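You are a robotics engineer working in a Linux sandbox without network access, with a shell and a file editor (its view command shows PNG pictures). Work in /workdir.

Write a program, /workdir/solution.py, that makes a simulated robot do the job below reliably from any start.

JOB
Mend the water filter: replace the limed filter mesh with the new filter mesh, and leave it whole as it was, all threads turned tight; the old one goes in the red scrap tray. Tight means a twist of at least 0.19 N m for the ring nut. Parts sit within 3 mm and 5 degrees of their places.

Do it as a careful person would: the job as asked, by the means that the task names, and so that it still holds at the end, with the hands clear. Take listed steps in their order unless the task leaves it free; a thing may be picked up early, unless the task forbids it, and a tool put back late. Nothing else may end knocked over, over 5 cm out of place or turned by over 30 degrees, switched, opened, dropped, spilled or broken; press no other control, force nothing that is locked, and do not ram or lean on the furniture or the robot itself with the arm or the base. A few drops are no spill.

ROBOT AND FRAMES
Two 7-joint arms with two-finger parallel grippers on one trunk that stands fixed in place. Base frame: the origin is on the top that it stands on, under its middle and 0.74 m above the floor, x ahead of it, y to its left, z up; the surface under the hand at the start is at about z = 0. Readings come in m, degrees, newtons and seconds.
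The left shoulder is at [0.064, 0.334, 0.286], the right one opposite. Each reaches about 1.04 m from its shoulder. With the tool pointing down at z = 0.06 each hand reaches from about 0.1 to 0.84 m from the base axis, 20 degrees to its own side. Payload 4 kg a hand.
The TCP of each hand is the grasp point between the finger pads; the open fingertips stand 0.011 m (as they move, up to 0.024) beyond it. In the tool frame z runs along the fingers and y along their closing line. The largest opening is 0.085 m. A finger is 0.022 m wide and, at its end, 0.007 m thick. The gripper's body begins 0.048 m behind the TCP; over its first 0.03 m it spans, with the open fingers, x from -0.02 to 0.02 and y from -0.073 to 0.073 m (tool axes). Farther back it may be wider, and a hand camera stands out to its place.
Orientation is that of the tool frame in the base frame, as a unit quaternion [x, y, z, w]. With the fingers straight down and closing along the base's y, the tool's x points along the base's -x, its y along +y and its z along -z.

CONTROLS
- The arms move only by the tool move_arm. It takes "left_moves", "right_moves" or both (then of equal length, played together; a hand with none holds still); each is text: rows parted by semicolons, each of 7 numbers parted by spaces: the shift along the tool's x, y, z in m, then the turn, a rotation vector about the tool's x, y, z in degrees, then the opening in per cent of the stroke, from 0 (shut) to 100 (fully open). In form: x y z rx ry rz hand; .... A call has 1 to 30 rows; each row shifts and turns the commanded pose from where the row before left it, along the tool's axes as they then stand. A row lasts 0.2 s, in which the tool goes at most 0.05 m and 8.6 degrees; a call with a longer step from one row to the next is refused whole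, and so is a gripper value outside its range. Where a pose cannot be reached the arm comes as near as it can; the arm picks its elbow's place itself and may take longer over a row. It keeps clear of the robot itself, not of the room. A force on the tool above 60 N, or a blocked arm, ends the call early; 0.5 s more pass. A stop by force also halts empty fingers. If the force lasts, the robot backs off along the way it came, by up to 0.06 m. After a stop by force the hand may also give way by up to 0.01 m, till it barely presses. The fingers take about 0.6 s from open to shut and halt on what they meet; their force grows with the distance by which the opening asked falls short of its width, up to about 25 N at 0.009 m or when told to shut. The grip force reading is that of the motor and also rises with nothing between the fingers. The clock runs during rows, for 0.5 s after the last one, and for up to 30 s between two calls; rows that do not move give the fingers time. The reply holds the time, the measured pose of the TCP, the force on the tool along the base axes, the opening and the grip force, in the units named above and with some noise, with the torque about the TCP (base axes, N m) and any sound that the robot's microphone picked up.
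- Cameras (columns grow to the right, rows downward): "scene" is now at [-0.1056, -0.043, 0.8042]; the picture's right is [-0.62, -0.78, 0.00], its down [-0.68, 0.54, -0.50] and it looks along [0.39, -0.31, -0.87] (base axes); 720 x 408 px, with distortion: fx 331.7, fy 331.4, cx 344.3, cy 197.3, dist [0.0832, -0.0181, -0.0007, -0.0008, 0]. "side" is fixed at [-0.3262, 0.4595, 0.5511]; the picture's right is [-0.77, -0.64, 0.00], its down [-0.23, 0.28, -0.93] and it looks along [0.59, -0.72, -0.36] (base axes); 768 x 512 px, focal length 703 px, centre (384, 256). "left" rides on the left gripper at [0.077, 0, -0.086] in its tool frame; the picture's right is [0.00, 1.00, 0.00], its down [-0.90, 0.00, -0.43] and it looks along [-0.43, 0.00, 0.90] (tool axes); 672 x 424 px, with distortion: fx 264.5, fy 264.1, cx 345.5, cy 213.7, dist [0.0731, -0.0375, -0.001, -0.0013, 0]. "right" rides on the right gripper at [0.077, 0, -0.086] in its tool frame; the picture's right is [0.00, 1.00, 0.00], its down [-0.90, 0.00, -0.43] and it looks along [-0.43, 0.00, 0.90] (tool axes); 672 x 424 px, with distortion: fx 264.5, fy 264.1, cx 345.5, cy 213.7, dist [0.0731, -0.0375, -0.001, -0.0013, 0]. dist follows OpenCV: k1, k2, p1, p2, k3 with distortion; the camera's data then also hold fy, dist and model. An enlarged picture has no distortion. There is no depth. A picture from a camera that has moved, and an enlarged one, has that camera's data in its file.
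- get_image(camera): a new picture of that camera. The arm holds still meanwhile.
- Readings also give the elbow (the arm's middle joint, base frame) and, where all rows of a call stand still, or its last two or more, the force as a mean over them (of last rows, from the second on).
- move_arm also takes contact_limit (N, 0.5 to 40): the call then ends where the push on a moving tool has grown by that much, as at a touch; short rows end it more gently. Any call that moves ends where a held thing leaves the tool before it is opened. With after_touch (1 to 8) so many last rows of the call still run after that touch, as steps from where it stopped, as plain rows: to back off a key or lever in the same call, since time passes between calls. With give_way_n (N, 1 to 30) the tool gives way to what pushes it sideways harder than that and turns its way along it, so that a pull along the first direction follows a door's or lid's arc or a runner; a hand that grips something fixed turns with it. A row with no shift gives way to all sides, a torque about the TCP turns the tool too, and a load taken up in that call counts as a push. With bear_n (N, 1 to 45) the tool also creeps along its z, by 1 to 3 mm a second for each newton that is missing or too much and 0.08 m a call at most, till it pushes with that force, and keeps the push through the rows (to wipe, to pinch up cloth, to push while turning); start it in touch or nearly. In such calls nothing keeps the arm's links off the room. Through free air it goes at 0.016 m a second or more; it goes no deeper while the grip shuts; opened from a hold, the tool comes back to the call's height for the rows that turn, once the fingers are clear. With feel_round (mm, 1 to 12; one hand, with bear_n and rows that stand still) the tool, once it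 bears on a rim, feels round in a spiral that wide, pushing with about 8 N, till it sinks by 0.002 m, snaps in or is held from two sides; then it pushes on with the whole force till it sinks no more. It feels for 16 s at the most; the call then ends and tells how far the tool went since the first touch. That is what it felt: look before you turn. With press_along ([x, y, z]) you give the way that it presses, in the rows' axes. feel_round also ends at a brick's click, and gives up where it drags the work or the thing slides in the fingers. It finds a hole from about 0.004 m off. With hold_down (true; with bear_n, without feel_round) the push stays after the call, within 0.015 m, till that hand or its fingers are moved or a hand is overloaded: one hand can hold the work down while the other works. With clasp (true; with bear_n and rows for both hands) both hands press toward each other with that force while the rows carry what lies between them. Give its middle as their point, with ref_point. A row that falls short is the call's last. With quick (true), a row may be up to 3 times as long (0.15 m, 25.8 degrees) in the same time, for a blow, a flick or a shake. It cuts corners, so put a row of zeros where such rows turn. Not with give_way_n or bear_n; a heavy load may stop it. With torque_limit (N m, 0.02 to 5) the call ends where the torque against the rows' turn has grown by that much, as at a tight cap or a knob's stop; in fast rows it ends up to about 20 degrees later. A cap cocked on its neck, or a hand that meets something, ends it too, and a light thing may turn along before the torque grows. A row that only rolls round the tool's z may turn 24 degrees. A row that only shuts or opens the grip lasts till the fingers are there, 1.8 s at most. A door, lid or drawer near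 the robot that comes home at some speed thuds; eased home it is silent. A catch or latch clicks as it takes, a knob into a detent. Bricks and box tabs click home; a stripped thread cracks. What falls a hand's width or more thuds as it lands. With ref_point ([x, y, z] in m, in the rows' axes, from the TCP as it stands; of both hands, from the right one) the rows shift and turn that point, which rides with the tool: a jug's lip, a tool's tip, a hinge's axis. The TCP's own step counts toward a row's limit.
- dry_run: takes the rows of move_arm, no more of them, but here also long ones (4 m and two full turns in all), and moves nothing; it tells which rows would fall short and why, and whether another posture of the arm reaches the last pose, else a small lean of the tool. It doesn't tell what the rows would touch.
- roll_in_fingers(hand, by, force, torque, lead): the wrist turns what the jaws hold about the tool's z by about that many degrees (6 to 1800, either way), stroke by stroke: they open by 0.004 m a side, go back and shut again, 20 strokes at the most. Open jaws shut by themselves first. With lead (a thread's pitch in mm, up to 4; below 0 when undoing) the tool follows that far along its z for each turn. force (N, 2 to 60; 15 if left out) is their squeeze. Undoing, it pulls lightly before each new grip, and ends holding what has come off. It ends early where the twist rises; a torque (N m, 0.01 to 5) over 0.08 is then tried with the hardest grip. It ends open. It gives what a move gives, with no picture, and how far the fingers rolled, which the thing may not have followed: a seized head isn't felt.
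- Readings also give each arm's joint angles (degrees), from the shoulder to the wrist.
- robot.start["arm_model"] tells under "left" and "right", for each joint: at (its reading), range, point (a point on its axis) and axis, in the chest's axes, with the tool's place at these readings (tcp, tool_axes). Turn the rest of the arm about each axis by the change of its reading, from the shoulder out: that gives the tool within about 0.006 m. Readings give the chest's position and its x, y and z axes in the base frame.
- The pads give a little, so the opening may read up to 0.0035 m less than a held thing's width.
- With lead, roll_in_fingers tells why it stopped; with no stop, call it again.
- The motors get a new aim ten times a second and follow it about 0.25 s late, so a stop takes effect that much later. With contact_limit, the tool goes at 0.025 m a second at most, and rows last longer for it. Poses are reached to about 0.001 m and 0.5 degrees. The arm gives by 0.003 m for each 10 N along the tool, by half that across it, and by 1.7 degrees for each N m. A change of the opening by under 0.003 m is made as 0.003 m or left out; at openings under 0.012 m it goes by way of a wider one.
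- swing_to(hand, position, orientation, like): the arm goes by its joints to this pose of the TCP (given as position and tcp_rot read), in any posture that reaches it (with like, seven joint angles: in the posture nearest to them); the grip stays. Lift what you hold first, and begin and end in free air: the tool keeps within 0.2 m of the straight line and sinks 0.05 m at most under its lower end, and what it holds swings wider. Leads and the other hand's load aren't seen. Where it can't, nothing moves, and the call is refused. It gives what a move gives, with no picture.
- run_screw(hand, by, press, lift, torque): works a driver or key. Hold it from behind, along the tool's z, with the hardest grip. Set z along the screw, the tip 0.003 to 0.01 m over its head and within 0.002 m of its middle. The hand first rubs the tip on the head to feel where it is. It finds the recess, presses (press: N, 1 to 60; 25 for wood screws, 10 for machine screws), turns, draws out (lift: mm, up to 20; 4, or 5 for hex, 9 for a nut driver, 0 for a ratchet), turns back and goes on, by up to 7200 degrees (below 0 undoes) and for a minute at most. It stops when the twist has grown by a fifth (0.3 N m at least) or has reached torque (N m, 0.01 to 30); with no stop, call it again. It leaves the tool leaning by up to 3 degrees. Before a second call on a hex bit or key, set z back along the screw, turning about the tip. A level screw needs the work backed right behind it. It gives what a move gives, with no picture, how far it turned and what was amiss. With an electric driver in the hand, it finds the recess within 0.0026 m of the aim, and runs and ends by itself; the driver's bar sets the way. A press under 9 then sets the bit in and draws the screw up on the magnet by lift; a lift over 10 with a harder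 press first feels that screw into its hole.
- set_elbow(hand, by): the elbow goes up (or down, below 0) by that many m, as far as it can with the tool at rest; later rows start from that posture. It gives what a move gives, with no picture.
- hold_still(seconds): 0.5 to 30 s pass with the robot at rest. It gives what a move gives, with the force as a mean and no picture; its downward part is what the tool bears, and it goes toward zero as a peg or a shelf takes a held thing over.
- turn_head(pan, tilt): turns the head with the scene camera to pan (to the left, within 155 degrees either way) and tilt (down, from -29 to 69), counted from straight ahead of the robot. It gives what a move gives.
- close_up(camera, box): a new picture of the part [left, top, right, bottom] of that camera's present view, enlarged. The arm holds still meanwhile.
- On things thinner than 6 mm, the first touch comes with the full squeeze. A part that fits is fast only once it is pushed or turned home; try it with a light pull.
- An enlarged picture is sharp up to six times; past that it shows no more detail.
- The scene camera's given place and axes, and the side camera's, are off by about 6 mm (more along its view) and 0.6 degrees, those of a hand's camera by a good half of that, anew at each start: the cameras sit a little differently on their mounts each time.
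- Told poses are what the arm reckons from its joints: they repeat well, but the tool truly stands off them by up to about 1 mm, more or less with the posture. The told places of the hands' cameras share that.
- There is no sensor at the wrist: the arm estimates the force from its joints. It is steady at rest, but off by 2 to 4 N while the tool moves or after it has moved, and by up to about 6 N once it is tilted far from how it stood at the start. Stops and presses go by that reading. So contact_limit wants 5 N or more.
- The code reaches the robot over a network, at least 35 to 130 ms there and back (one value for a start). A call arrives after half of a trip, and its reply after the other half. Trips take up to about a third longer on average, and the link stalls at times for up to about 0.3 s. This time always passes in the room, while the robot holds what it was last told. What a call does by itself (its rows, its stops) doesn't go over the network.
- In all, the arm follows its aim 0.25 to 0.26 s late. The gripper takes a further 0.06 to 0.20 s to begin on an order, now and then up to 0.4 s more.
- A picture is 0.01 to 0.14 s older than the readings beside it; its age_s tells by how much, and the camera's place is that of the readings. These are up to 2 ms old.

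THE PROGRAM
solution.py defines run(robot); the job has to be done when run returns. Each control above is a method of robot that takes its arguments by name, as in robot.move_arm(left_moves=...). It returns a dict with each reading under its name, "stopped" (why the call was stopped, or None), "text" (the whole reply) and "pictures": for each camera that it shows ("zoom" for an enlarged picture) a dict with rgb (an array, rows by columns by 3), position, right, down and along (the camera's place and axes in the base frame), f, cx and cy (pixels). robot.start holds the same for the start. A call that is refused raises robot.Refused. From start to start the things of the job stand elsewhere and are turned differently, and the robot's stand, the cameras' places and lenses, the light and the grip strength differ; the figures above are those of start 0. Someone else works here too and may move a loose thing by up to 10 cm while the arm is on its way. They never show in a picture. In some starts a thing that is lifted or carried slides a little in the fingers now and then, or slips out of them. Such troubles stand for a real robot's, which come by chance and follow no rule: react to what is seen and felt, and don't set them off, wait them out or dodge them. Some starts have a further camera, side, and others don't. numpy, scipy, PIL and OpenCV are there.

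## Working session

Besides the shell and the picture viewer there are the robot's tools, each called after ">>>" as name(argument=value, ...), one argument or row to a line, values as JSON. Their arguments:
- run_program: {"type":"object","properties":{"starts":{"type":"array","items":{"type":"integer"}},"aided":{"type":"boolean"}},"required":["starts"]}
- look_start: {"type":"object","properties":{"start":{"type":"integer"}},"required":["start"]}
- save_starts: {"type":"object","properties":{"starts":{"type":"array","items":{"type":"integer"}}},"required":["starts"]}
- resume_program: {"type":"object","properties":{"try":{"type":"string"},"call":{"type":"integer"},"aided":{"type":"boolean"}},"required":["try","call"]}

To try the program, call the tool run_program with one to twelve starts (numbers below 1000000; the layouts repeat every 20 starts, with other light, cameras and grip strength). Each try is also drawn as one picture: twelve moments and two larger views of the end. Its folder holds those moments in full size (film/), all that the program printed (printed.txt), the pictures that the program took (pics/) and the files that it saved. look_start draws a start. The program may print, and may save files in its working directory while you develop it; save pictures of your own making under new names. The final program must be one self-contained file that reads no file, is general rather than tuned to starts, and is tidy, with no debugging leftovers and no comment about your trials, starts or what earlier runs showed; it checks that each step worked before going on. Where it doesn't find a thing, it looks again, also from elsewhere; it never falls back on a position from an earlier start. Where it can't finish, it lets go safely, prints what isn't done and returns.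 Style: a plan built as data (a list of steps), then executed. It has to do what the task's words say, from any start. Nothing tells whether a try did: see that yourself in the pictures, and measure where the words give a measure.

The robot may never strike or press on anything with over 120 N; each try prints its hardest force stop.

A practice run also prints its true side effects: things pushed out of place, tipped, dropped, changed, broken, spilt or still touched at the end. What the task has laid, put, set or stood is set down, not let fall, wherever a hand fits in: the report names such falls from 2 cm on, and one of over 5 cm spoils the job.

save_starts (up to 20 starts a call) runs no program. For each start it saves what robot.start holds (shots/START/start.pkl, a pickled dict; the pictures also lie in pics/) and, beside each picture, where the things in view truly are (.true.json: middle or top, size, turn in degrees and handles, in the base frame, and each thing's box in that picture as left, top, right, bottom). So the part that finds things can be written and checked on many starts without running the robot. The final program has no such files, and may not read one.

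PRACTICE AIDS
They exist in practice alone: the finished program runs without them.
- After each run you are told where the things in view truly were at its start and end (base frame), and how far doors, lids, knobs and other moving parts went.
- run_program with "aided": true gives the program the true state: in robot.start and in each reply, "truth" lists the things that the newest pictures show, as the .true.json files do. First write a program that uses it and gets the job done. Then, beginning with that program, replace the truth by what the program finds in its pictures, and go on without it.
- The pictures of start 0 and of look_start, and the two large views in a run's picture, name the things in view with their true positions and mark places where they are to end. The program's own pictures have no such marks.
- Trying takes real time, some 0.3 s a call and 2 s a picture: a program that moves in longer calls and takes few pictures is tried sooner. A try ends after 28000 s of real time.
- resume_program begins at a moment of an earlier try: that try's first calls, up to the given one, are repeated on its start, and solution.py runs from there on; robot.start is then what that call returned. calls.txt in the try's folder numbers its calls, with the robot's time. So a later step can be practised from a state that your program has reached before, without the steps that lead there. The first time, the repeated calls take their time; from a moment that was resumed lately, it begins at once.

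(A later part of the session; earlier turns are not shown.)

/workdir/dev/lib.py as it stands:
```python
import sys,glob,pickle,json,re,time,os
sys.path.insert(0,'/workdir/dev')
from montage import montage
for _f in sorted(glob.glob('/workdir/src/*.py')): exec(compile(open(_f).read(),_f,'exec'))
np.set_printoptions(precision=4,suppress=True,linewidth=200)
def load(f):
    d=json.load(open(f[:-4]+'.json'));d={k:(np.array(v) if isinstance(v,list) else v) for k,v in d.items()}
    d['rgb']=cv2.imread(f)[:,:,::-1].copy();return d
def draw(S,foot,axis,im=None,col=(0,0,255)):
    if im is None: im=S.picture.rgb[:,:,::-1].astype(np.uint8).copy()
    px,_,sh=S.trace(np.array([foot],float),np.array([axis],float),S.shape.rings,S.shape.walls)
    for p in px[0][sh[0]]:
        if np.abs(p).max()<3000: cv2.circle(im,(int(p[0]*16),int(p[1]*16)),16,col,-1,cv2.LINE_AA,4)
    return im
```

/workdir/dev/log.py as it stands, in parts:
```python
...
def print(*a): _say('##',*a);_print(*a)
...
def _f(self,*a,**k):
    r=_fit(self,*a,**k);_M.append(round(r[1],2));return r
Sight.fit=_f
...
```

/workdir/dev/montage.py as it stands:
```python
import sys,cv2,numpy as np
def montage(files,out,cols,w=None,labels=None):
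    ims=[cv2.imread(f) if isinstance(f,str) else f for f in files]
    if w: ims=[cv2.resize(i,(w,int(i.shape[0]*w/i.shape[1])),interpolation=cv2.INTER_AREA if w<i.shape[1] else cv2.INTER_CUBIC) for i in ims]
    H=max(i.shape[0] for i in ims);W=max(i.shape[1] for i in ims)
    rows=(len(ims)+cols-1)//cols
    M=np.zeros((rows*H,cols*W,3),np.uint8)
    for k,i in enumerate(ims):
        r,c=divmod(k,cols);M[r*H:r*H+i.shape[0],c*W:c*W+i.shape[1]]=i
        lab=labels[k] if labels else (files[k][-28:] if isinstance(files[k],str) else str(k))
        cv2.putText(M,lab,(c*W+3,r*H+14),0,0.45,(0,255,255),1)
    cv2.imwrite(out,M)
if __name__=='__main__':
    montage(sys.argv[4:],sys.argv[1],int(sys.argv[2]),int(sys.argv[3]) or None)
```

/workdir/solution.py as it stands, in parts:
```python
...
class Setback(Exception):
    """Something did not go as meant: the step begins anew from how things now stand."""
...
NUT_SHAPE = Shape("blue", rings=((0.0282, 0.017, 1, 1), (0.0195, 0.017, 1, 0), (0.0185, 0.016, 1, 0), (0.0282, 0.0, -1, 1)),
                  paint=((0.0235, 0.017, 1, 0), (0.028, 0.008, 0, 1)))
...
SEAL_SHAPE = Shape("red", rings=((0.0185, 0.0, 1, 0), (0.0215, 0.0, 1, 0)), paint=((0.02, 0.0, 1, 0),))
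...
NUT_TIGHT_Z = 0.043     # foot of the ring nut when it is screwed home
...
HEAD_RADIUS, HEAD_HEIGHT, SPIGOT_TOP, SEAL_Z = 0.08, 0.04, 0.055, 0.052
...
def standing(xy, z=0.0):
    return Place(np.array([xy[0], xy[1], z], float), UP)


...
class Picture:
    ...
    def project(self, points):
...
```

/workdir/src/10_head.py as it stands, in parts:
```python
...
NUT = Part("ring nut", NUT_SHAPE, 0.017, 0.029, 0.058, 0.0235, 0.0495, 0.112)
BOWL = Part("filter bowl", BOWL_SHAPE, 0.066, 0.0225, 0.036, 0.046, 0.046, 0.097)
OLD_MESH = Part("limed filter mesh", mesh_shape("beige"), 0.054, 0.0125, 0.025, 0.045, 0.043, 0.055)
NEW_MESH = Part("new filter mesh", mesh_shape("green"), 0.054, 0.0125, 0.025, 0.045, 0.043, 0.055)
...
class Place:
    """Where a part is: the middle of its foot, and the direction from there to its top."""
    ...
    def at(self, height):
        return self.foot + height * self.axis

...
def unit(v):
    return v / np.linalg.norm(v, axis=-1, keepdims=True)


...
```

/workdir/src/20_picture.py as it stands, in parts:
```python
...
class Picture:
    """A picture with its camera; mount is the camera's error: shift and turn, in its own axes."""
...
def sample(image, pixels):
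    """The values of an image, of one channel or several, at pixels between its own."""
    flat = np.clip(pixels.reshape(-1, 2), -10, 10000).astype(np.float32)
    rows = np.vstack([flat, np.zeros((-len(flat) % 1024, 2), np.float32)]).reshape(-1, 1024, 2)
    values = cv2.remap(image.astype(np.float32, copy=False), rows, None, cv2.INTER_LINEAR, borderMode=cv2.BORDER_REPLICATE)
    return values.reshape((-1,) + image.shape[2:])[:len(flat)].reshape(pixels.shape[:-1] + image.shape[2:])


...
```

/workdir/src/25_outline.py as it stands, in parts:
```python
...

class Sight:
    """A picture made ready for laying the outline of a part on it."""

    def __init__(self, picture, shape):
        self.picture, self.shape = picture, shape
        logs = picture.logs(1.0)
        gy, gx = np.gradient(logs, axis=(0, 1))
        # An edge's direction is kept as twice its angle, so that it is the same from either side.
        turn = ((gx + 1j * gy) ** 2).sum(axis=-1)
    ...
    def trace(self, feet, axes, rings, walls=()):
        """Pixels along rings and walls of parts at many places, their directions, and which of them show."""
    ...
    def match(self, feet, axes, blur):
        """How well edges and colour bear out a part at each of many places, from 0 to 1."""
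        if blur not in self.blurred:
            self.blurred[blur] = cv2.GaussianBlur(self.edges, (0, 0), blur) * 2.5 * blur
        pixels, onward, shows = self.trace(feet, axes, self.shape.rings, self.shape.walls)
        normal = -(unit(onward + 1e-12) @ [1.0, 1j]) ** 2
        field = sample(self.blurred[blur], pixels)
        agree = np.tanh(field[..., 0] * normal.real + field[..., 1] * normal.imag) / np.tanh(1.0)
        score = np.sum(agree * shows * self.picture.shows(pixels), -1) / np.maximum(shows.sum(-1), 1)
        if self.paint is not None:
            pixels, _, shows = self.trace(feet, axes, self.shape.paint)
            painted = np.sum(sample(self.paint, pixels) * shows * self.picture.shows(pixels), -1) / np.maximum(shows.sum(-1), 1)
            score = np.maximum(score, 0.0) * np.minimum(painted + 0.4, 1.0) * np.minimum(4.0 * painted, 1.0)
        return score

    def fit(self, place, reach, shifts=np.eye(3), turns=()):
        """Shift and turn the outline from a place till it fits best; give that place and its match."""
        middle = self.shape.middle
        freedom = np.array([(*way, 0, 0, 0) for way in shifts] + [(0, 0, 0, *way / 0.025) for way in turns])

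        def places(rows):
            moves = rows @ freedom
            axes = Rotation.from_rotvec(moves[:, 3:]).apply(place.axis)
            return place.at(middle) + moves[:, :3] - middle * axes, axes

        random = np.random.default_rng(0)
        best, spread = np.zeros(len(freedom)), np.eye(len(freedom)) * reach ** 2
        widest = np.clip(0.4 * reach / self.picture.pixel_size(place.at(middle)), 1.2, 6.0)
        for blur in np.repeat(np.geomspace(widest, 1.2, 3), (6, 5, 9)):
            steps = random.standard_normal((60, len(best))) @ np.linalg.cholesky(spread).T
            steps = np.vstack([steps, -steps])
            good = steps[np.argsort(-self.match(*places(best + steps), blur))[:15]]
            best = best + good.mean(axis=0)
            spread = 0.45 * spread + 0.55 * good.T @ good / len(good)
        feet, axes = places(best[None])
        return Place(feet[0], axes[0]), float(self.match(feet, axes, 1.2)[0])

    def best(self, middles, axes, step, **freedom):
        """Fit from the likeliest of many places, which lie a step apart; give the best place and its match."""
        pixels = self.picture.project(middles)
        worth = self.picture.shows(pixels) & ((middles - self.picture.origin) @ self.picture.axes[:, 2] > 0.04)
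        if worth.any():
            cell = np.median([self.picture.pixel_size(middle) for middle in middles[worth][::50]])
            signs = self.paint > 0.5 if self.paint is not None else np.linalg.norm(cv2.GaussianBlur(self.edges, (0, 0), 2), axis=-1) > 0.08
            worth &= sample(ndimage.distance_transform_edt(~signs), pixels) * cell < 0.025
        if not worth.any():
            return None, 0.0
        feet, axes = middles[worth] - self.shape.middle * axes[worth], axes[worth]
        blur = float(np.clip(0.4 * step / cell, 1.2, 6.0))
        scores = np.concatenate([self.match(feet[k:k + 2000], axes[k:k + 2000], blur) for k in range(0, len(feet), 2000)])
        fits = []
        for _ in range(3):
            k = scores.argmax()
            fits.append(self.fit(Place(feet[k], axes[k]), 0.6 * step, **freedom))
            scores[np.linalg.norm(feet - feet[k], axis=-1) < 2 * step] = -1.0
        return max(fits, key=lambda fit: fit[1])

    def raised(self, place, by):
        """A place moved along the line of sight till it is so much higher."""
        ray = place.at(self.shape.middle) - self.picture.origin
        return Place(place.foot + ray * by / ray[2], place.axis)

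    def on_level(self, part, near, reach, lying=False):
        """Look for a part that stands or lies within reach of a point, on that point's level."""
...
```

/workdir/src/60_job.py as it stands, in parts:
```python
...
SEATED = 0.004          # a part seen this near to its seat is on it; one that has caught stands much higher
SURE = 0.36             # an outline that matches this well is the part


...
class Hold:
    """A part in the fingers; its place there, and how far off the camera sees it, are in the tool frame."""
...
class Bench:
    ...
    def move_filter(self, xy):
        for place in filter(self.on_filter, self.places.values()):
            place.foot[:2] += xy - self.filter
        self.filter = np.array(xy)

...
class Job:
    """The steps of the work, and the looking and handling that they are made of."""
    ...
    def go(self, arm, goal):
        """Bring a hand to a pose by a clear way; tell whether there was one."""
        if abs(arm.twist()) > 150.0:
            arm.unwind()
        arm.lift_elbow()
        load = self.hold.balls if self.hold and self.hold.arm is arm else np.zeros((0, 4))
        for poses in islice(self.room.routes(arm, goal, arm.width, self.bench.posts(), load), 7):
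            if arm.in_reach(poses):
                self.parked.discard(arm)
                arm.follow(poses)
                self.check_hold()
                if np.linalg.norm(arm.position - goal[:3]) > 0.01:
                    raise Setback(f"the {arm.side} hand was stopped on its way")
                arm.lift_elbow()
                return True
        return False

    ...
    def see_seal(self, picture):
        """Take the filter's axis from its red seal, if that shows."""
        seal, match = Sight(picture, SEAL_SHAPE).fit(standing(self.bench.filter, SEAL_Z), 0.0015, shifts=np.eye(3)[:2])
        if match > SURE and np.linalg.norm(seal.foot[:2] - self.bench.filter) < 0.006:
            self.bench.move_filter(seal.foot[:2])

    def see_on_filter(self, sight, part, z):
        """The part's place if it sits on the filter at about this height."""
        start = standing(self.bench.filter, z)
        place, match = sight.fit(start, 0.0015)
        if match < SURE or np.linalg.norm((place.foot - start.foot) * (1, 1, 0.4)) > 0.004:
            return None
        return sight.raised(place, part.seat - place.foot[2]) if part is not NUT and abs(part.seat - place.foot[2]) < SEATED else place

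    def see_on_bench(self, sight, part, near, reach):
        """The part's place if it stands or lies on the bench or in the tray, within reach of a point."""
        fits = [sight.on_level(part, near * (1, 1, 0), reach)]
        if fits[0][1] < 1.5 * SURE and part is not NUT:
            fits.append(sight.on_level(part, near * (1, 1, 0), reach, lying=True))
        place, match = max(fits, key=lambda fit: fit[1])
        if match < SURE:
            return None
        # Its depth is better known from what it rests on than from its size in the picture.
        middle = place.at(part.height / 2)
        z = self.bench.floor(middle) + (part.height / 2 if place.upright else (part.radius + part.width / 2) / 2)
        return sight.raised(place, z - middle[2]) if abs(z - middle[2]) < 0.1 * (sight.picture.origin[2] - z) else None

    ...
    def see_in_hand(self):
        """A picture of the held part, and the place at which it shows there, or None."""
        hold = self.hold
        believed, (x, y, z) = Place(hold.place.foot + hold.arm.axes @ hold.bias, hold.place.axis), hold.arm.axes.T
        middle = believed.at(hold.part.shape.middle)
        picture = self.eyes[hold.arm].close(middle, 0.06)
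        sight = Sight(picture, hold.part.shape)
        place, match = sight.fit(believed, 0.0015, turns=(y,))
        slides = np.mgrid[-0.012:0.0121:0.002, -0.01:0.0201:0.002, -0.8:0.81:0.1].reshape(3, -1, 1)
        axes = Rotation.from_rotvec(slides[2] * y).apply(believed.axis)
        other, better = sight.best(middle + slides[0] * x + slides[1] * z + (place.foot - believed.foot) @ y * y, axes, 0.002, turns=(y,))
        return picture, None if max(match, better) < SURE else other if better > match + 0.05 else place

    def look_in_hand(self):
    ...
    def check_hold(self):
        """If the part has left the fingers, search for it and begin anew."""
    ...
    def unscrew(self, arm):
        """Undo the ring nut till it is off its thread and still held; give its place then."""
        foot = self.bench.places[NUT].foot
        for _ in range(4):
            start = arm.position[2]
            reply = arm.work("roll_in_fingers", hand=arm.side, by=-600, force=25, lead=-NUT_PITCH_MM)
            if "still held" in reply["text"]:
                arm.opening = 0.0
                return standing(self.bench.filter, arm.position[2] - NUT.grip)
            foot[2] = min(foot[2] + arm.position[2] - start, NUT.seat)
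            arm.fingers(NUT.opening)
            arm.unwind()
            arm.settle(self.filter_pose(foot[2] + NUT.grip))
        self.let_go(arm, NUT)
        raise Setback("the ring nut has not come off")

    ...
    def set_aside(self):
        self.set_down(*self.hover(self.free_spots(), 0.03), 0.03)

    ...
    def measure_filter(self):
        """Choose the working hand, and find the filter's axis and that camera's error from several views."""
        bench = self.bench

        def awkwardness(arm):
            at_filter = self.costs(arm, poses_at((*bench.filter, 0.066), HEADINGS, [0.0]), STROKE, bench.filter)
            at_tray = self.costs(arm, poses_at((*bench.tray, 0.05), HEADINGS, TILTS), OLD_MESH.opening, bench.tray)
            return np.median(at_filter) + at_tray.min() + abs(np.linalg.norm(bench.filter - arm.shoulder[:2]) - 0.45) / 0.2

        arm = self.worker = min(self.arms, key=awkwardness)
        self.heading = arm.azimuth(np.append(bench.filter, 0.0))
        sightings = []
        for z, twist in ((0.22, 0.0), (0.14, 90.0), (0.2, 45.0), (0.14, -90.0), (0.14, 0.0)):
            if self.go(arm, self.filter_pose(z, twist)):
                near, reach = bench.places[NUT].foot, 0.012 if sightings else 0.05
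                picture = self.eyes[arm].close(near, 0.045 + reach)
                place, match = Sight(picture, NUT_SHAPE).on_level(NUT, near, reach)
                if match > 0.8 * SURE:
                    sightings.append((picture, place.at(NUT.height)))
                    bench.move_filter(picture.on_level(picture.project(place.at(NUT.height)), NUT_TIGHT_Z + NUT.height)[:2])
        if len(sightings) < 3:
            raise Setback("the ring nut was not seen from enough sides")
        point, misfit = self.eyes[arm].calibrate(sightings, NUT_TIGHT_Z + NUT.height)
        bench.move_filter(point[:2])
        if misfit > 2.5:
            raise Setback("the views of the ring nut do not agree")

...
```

View /workdir/view/a.png

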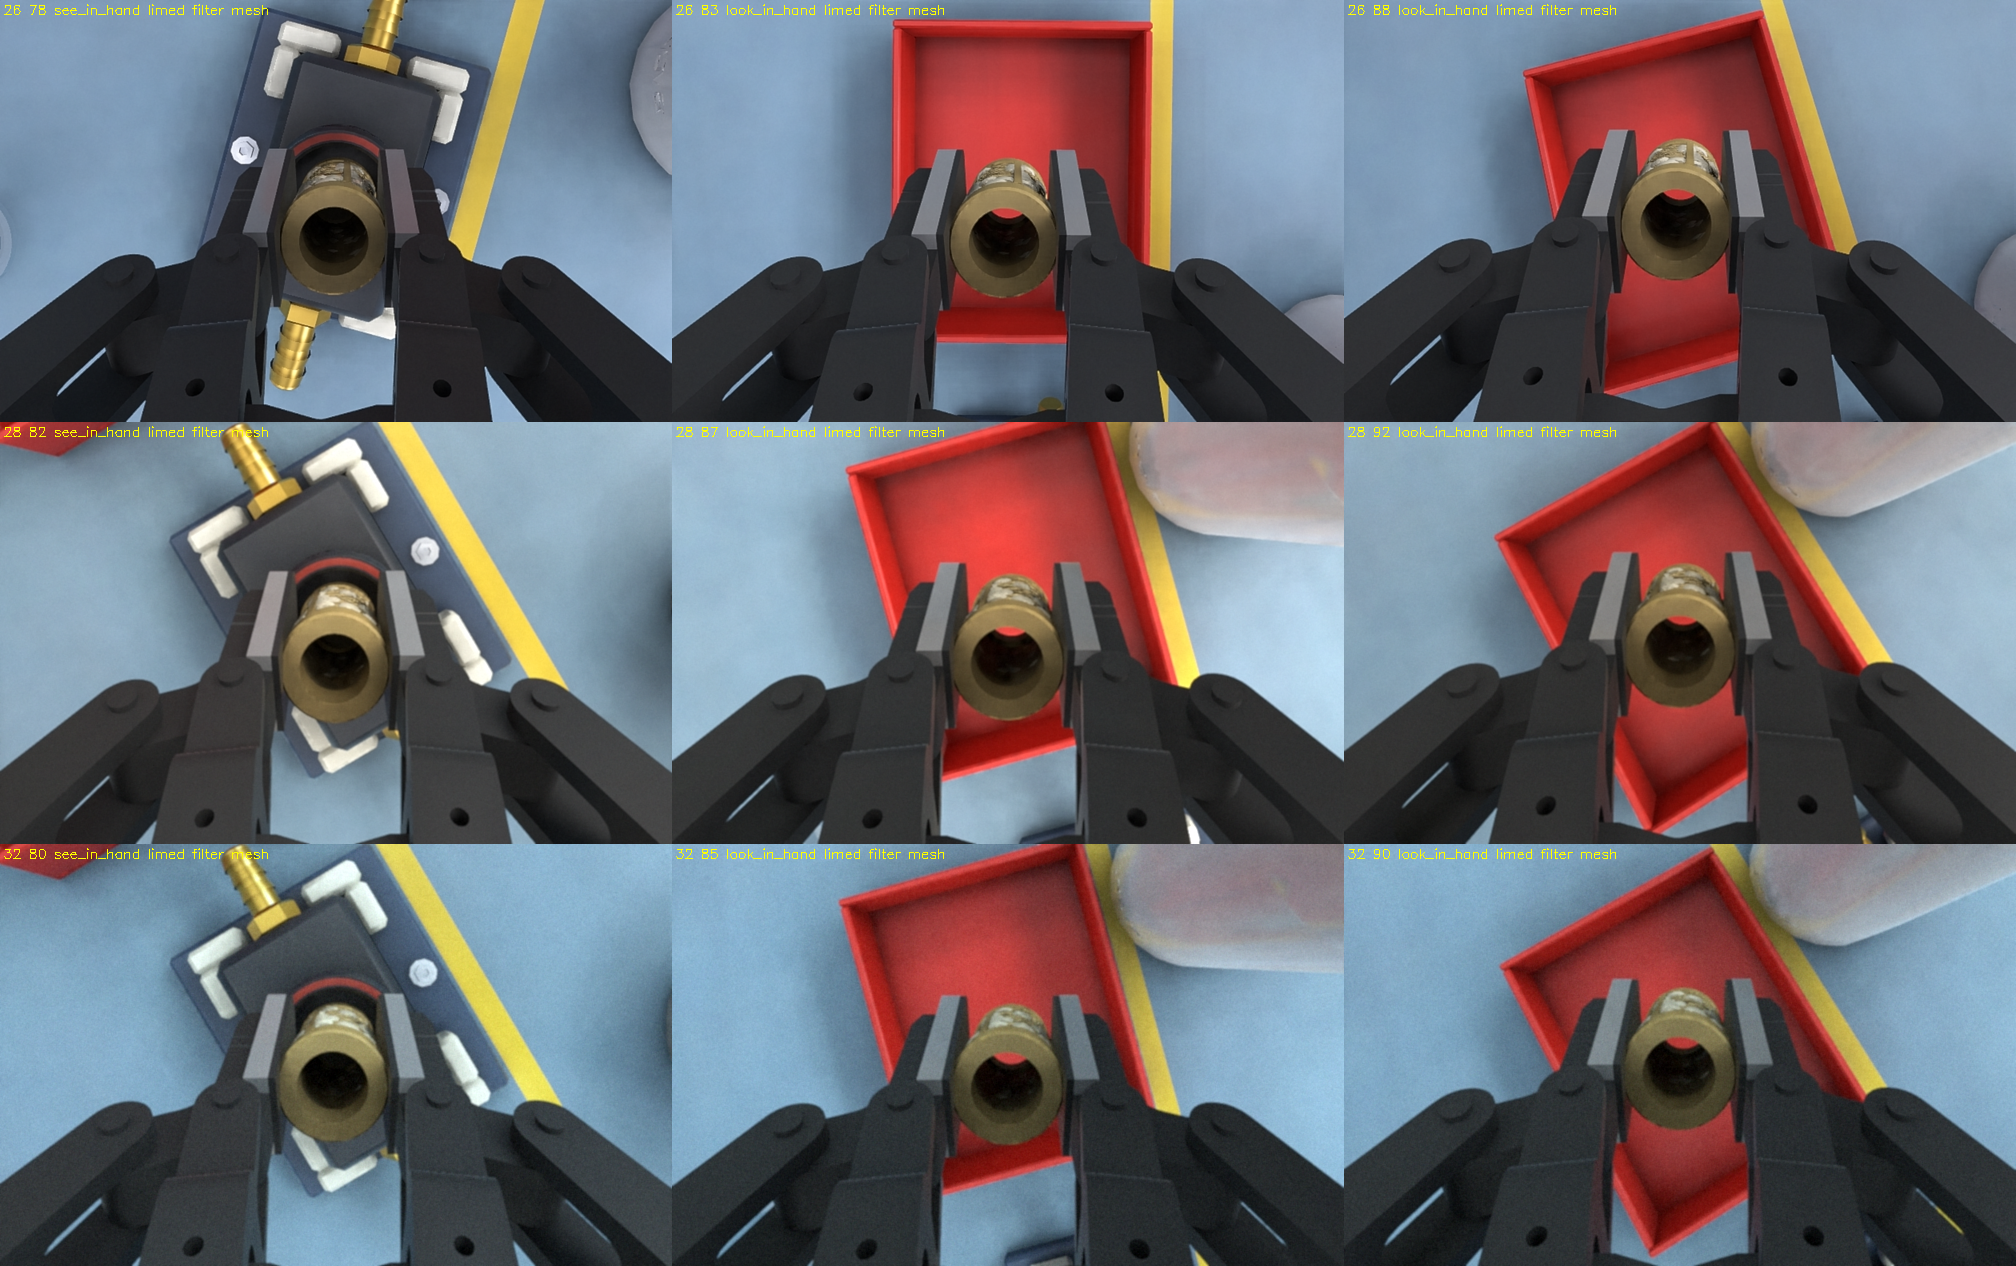

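```bash
cd /workdir && cat > dev/t7.py <<'EOF'
exec(open('dev/lib.py').read())
np.set_printoptions(precision=1)
PARTS={p.name:p for p in(NUT,BOWL,OLD_MESH,NEW_MESH)}
C=float(sys.argv[1])
def match(self, feet, axes, blur):
        if blur not in self.blurred:
            self.blurred[blur] = cv2.GaussianBlur(self.edges, (0, 0), blur) * 2.5 * blur
        pixels, onward, shows = self.trace(feet, axes, self.shape.rings, self.shape.walls)
        normal = -(unit(onward + 1e-12) @ [1.0, 1j]) ** 2
        field = sample(self.blurred[blur], pixels)
        agree = np.tanh(field[..., 0] * normal.real + field[..., 1] * normal.imag) / np.tanh(1.0)
        score = C+np.sum((agree * self.picture.shows(pixels)-C)*shows, -1) / (0.7*shows.shape[-1])
        if self.paint is not None:
            pixels, _, shows = self.trace(feet, axes, self.shape.paint)
            painted = np.sum(sample(self.paint, pixels) * shows * self.picture.shows(pixels), -1) / np.maximum(shows.sum(-1), 1)
            score = np.maximum(score, 0.0) * np.minimum(painted + 0.4, 1.0) * np.minimum(4.0 * painted, 1.0)
        return score
if C>=0: Sight.match=match
for run in sys.argv[2:]:
  L=pickle.load(open(run+'/log.pkl','rb'))
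  for e in L:
    if 'in_hand' not in e['tag'] or 'mesh' not in e['tag']: continue
    name=[p for p in PARTS if p in e['tag']]
    P=Picture(e['pic'],e['mount'].get(e['cam'],np.zeros(6)))
    p=PARTS[name[0]];pos,A,w=e['tool'][e['cam']];x,y,z=A.T
    if e['tag'].startswith('see'): ins=e['hold'][1:3]
    believed=Place(pos+A@ins[0],A@ins[1]);middle=believed.at(p.shape.middle)
    S=Sight(P,p.shape)
    f0,m0=S.fit(believed,.0015)
    f1,m1=S.fit(believed,.0015,turns=(y,))
    slides = np.mgrid[-0.012:0.0121:0.002, -0.01:0.0201:0.002, -0.8:0.81:0.1].reshape(3, -1, 1)
    axes = Rotation.from_rotvec(slides[2] * y).apply(believed.axis)
    f2,m2=S.best(middle + slides[0] * x + slides[1] * z, axes, 0.002, turns=(y,))
    ang=lambda f:np.degrees(np.arcsin(np.cross(believed.axis,f.axis)@y))
    print(run[-2:],e['n'],e['tag'][:3],p.name[:5],'lean %3.0f'%np.degrees(np.arctan2(ins[1][0],-ins[1][2])),'fixed %.2f free %.2f %5.1f  global %.2f %5.1f'%(m0,m1,ang(f1),m2,ang(f2)))
EOF
(python3 dev/t7.py 0.25 runs/016_start{26,28,30,32} > /tmp/a.txt &  python3 dev/t7.py 0.1 runs/016_start{26,28,30,32} > /tmp/b.txt; wait); paste /tmp/a.txt <(cut -d' ' -f6- /tmp/b.txt | sed 's/.*fixed//')
```

```text
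26 78 see limed lean  25 fixed 0.72 free 0.72  -0.6  global 0.72  -0.6	 0.70 free 0.70  -0.6  global 0.70  -0.6
26 83 loo limed lean  25 fixed 0.71 free 0.72   0.3  global 0.72   0.3	 0.69 free 0.69   0.3  global 0.69   0.3
26 88 loo limed lean  25 fixed 0.70 free 0.71   0.4  global 0.71   0.4	 0.68 free 0.69   0.4  global 0.69   0.4
26 106 see new f lean   1 fixed 0.72 free 0.74   0.9  global 0.74   0.9	 0.71 free 0.73   0.9  global 0.73   0.9
26 110 loo new f lean   1 fixed 0.69 free 0.71   0.7  global 0.71   0.7	 0.68 free 0.69   0.7  global 0.69   0.7
28 82 see limed lean  25 fixed 0.61 free 0.63   0.8  global 0.63   0.8	 0.59 free 0.61   0.8  global 0.61   0.8
28 87 loo limed lean  25 fixed 0.64 free 0.64   0.2  global 0.65 -10.5	 0.62 free 0.62   0.2  global 0.62   0.2
28 92 loo limed lean  25 fixed 0.63 free 0.63   0.5  global 0.63   0.5	 0.60 free 0.61   0.5  global 0.61   0.5
28 113 see new f lean  15 fixed 0.76 free 0.76   0.0  global 0.76   0.0	 0.75 free 0.75   0.0  global 0.75   0.0
28 117 loo new f lean  15 fixed 0.67 free 0.68   0.6  global 0.68   0.6	 0.65 free 0.66   0.6  global 0.66   0.6
30 78 see limed lean   0 fixed 0.69 free 0.70   0.4  global 0.70   0.4	 0.67 free 0.68   0.4  global 0.68   0.4
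30 83 loo limed lean   0 fixed 0.65 free 0.66   0.4  global 0.66   0.4	 0.64 free 0.64   0.4  global 0.64   0.4
30 112 see new f lean  55 fixed 0.72 free 0.72  -0.3  global 0.72  -0.3	 0.69 free 0.69  -0.3  global 0.69  -0.3
30 117 loo new f lean  55 fixed 0.71 free 0.71  -0.1  global 0.71  -0.1	 0.68 free 0.68  -0.1  global 0.68  -0.1
30 133 see new f lean   0 fixed 0.75 free 0.75   0.1  global 0.75   0.1	 0.73 free 0.73   0.1  global 0.73   0.1
30 137 loo new f lean   0 fixed 0.74 free 0.74   0.2  global 0.74   0.2	 0.72 free 0.73   0.2  global 0.73   0.2
32 80 see limed lean  25 fixed 0.53 free 0.58   1.0  global 0.58   1.0	 0.51 free 0.56   1.0  global 0.56   1.0
32 85 loo limed lean  25 fixed 0.57 free 0.59   0.7  global 0.59   0.7	 0.54 free 0.57   0.7  global 0.57   0.7
32 90 loo limed lean  25 fixed 0.55 free 0.57   0.6  global 0.57   0.6	 0.53 free 0.55   0.6  global 0.55   0.6
32 110 see new f lean -15 fixed 0.63 free 0.64   0.9  global 0.65   0.9	 0.61 free 0.63   0.9  global 0.63   0.9
32 115 loo new f lean -15 fixed 0.60 free 0.63   1.3  global 0.63   1.3	 0.59 free 0.61   1.3  global 0.61   1.3
```

```bash
cd /workdir && cat > dev/ed.py <<'EOF'
def sub(f,a,b,n=1):
    f='/workdir/'+f;s=open(f).read();assert s.count(a)>=1,(f,a);open(f,'w').write(s.replace(a,b) if n==0 else s.replace(a,b,n))
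EOF
python3 - <<'EOF'
exec(open('dev/ed.py').read())
sub('src/25_outline.py','''class Sight:''','''CHANCE = 0.15           # an outline matches this well on anything
SURE = 0.36             # an outline that matches this well is the part


@dataclass
class Fit:
    """An outline laid on a picture: how well it matches, and that weighted by how much of it shows."""
    place: Place = None
    match: float = 0.0
    weight: float = -1.0


def strongest(fits):
    return max(fits, key=lambda fit: fit.weight)


class Sight:''')
sub('src/25_outline.py','"""How well edges and colour bear out a part at each of many places, from 0 to 1."""','"""How well edges and colour bear out a part at each of many places, from 0 to 1, and the weights."""')
sub('src/25_outline.py','''        if self.paint is not None:
            pixels, _, shows = self.trace(feet, axes, self.shape.paint)''','''        share = shows.mean(-1)
        if self.paint is not None:
            pixels, _, shows = self.trace(feet, axes, self.shape.paint)''')
sub('src/25_outline.py','''        return score
''','''        return score, (score - CHANCE) * share
''')
sub('src/25_outline.py','"""Shift and turn the outline from a place till it fits best; give that place and its match."""','"""Shift and turn the outline from a place till it fits best."""')
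sub('src/25_outline.py','np.argsort(-self.match(*places(best + steps), blur))','np.argsort(-self.match(*places(best + steps), blur)[1])')
sub('src/25_outline.py','''        return Place(feet[0], axes[0]), float(self.match(feet, axes, 1.2)[0])''','''        return Fit(Place(feet[0], axes[0]), *np.ravel(self.match(feet, axes, 1.2)))''')
sub('src/25_outline.py','"""Fit from the likeliest of many places, which lie a step apart; give the best place and its match."""','"""The best fit from the likeliest of many places, which lie a step apart."""')
sub('src/25_outline.py','return None, 0.0','return Fit()')
sub('src/25_outline.py','''        scores = np.concatenate([self.match(feet[k:k + 2000], axes[k:k + 2000], blur) for k in range(0, len(feet), 2000)])
        fits = []
        for _ in range(3):
            k = scores.argmax()''','''        scores = np.concatenate([self.match(feet[k:k + 2000], axes[k:k + 2000], blur)[0] for k in range(0, len(feet), 2000)])
        fits = []
        for _ in range(3):
            k = scores.argmax()''')
sub('src/25_outline.py','return max(fits, key=lambda fit: fit[1])','return strongest(fits)')
sub('src/60_job.py','''SURE = 0.36             # an outline that matches this well is the part
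''','')
sub('src/60_job.py','''        seal, match = Sight(picture, SEAL_SHAPE).fit(standing(self.bench.filter, SEAL_Z), 0.0015, shifts=np.eye(3)[:2])
        if match > SURE and np.linalg.norm(seal.foot[:2] - self.bench.filter) < 0.006:
            self.bench.move_filter(seal.foot[:2])''','''        seal = Sight(picture, SEAL_SHAPE).fit(standing(self.bench.filter, SEAL_Z), 0.0015, shifts=np.eye(3)[:2])
        if seal.match > SURE and np.linalg.norm(seal.place.foot[:2] - self.bench.filter) < 0.006:
            self.bench.move_filter(seal.place.foot[:2])''')
sub('src/60_job.py','''        place, match = sight.fit(start, 0.0015)
        if match < SURE or np.linalg.norm((place.foot - start.foot) * (1, 1, 0.4)) > 0.004:
            return None
        return sight.raised(place, part.seat - place.foot[2]) if part is not NUT and abs(part.seat - place.foot[2]) < SEATED else place
''','''        fit = sight.fit(start, 0.0015)
        if fit.match < SURE or np.linalg.norm((fit.place.foot - start.foot) * (1, 1, 0.4)) > 0.004:
            return None
        low = part.seat - fit.place.foot[2]
        return sight.raised(fit.place, low) if part is not NUT and abs(low) < SEATED else fit.place
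''')
sub('src/60_job.py','''        if fits[0][1] < 1.5 * SURE and part is not NUT:''','''        if fits[0].match < 1.5 * SURE and part is not NUT:''')
sub('src/60_job.py','''        place, match = max(fits, key=lambda fit: fit[1])
        if match < SURE:
            return None
''','''        fits = [fit for fit in fits if fit.match > SURE]
        if not fits:
            return None
        place = strongest(fits).place
''')
sub('src/60_job.py','''        place, match = sight.fit(believed, 0.0015, turns=(y,))
''','''        near = sight.fit(believed, 0.0015, turns=(y,))
''')
sub('src/60_job.py','''        other, better = sight.best(middle + slides[0] * x + slides[1] * z + (place.foot - believed.foot) @ y * y, axes, 0.002, turns=(y,))
        return picture, None if max(match, better) < SURE else other if better > match + 0.05 else place
''','''        far = sight.best(middle + slides[0] * x + slides[1] * z, axes, 0.002, turns=(y,))
        fit = far if far.weight > near.weight + 0.04 else near
        return picture, fit.place if fit.match > 0.8 * SURE else None
''')
sub('src/60_job.py','''                place, match = Sight(picture, NUT_SHAPE).on_level(NUT, near, reach)
                if match > 0.8 * SURE:
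                    sightings.append((picture, place.at(NUT.height)))
                    bench.move_filter(picture.on_level(picture.project(place.at(NUT.height)), NUT_TIGHT_Z + NUT.height)[:2])
''','''                sight = Sight(picture, NUT_SHAPE)
                fit = sight.on_level(NUT, near, reach)
                if fit.match > 0.8 * SURE:
                    sightings.append((picture, fit.place.at(NUT.height)))
                    bench.move_filter(sight.raised(fit.place, NUT_TIGHT_Z - fit.place.foot[2]).foot[:2])
''')
sub('dev/log.py','_M.append(round(r[1],2))','_M.append(round(float(r.match),2))')
EOF
cat src/*.py dev/log.py > solution.py && python3 -c "import solution" && cat > dev/t8.py <<'EOF'
# in-hand recovery from a wrong belief
exec(open('dev/lib.py').read())
np.set_printoptions(precision=1)
PARTS={p.name:p for p in(NUT,BOWL,OLD_MESH,NEW_MESH)}
rng=np.random.default_rng(1)
class A: pass
for run in sys.argv[1:]:
  L=pickle.load(open(run+'/log.pkl','rb'))
  for e in L:
    if 'in_hand' not in e['tag']: continue
    p=PARTS[[p for p in PARTS if p in e['tag']][0]]
    if e['tag'].startswith('see'): ins=e['hold'][1:3];continue
    P=Picture(e['pic'],e['mount'].get(e['cam'],np.zeros(6)))
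    arm=A();arm.position,arm.axes,_=e['tool'][e['cam']];x,y,z=arm.axes.T
    true=Place(arm.position+arm.axes@ins[0],arm.axes@ins[1]);out=[]
    for dx,dz,da in((0,0,0),(0,-4,0),(4,-2,0),(0,0,8),(-2,-8,-15),(3,-3,30)):
        R=Rotation.from_rotvec(np.radians(da)*y);g=true.at(p.grip)
        b=Place(g+(dx*x+dz*z)*1e-3+R.apply(true.foot-g),R.apply(true.axis))
        job=Job.__new__(Job);job.hold=Hold(arm,p,b);job.hold.bias=e['hold'][3];eye=A();eye.close=lambda *a:P;job.eyes={arm:eye}
        _,s=job.see_in_hand()
        out.append('None' if s is None else '%.0f/%.0f'%(np.linalg.norm(s.foot-arm.axes@job.hold.bias-true.foot)*1e3,np.degrees(np.arccos(min(1,s.axis@true.axis)))))
    print(run[-2:],e['n'],p.name[:11],*out)
EOF
(python3 dev/t8.py runs/016_start{26,28,30} > /tmp/a.txt &  python3 dev/t8.py runs/016_start{32,24,39} > /tmp/b.txt; wait); paste /tmp/a.txt /tmp/b.txt | column -t -s$'\t'
```

```text
bash: column: command not found
```

```bash
cd /workdir && paste /tmp/a.txt /tmp/b.txt
```

```text
26 44 ring nut 1/1 1/1 1/1 1/1 1/1 1/1	32 43 ring nut 1/0 1/0 1/0 1/0 1/0 1/0
26 63 filter bowl 0/1 0/1 0/1 0/1 0/1 0/1	32 64 filter bowl 1/0 1/0 1/0 1/0 1/0 1/0
26 83 limed filte 0/0 0/0 0/0 0/0 0/0 0/0	32 85 limed filte 1/1 1/1 1/1 1/1 8/8 1/1
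26 88 limed filte 1/0 1/0 1/0 1/0 1/0 1/0	32 90 limed filte 1/1 1/1 1/1 1/1 1/1 1/1
26 110 new filter  1/1 1/1 1/1 1/1 1/1 1/1	32 115 new filter  1/1 1/1 1/1 1/1 1/1 1/1
26 131 filter bowl 0/0 0/0 0/0 0/0 0/0 0/0	32 134 filter bowl 0/0 0/0 8/11 0/0 8/11 0/0
26 152 ring nut 0/1 0/1 0/1 0/1 0/1 0/1	32 154 ring nut 0/0 0/0 0/0 0/0 0/0 0/0
28 44 ring nut 1/1 1/1 1/1 1/1 1/1 1/1	24 44 ring nut 0/1 0/1 0/1 0/1 0/1 0/1
28 65 filter bowl 0/0 0/0 0/0 0/0 0/0 0/0	24 64 filter bowl 0/0 0/0 0/0 0/0 0/0 0/0
28 87 limed filte 4/0 4/0 4/0 4/0 8/10 4/0	24 86 limed filte 0/0 0/0 0/0 0/0 0/0 0/0
28 92 limed filte 4/0 4/0 4/0 4/0 7/9 4/0	24 110 new filter  0/0 0/0 0/0 0/0 0/0 0/0
28 117 new filter  1/1 1/1 1/1 1/1 1/1 1/1	24 129 filter bowl 0/0 0/0 0/0 0/0 0/0 0/0
28 138 filter bowl 0/0 0/0 0/0 0/0 0/0 0/0	24 150 ring nut 1/2 1/2 1/2 1/2 1/2 1/2
28 159 ring nut 1/0 1/0 1/0 1/0 1/0 1/0	39 45 ring nut 1/0 1/0 1/0 1/1 1/1 1/0
30 44 ring nut 1/1 1/1 1/1 1/1 1/1 1/1	39 64 filter bowl 0/0 0/0 0/0 0/0 1/0 1/0
30 63 filter bowl 0/0 0/0 0/0 0/0 6/4 0/0	39 86 limed filte 0/0 0/0 0/0 0/0 0/0 0/0
30 83 limed filte 0/0 0/0 0/0 0/0 0/0 0/0	39 108 new filter  1/0 1/0 1/0 1/0 1/0 1/0
30 117 new filter  4/0 4/0 4/0 4/0 4/0 4/0	39 129 new filter  1/0 1/0 1/0 1/0 1/0 2/0
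30 137 new filter  0/0 0/0 0/0 0/0 0/0 0/0	39 150 filter bowl 0/0 0/0 0/0 0/0 0/0 0/0
30 155 filter bowl 0/0 0/0 0/0 0/0 0/0 0/0	39 168 ring nut 0/1 0/1 0/1 0/1 0/0 0/0
30 176 ring nut 0/0 0/0 0/0 0/0 0/0 0/0	
```

```bash
cd /workdir && python3 - <<'EOF'
exec(open('dev/ed.py').read())
sub('src/25_outline.py','axes[k:k + 2000], blur)[0] for','axes[k:k + 2000], blur)[1] for')
sub('src/25_outline.py','''        for _ in range(3):
            k = scores.argmax()''','''        for _ in range(4):
            k = scores.argmax()''')
sub('src/60_job.py','''            self.check_hold()
            raise Setback(f"the {part.name} did not go home")''','''            self.check_hold()
            self.set_aside()
            raise Setback(f"the {part.name} did not go home")''')
EOF
cat src/*.py dev/log.py > solution.py && python3 -c "import solution"; (python3 dev/t8.py runs/016_start{28,30} > /tmp/a.txt &  python3 dev/t8.py runs/016_start32 > /tmp/b.txt; wait); cat /tmp/a.txt /tmp/b.txt | grep -E " [5-9]/|/[3-9]|/1[0-9]|None"
```

```text
32 134 filter bowl 0/0 0/0 8/11 0/0 8/11 0/0
```

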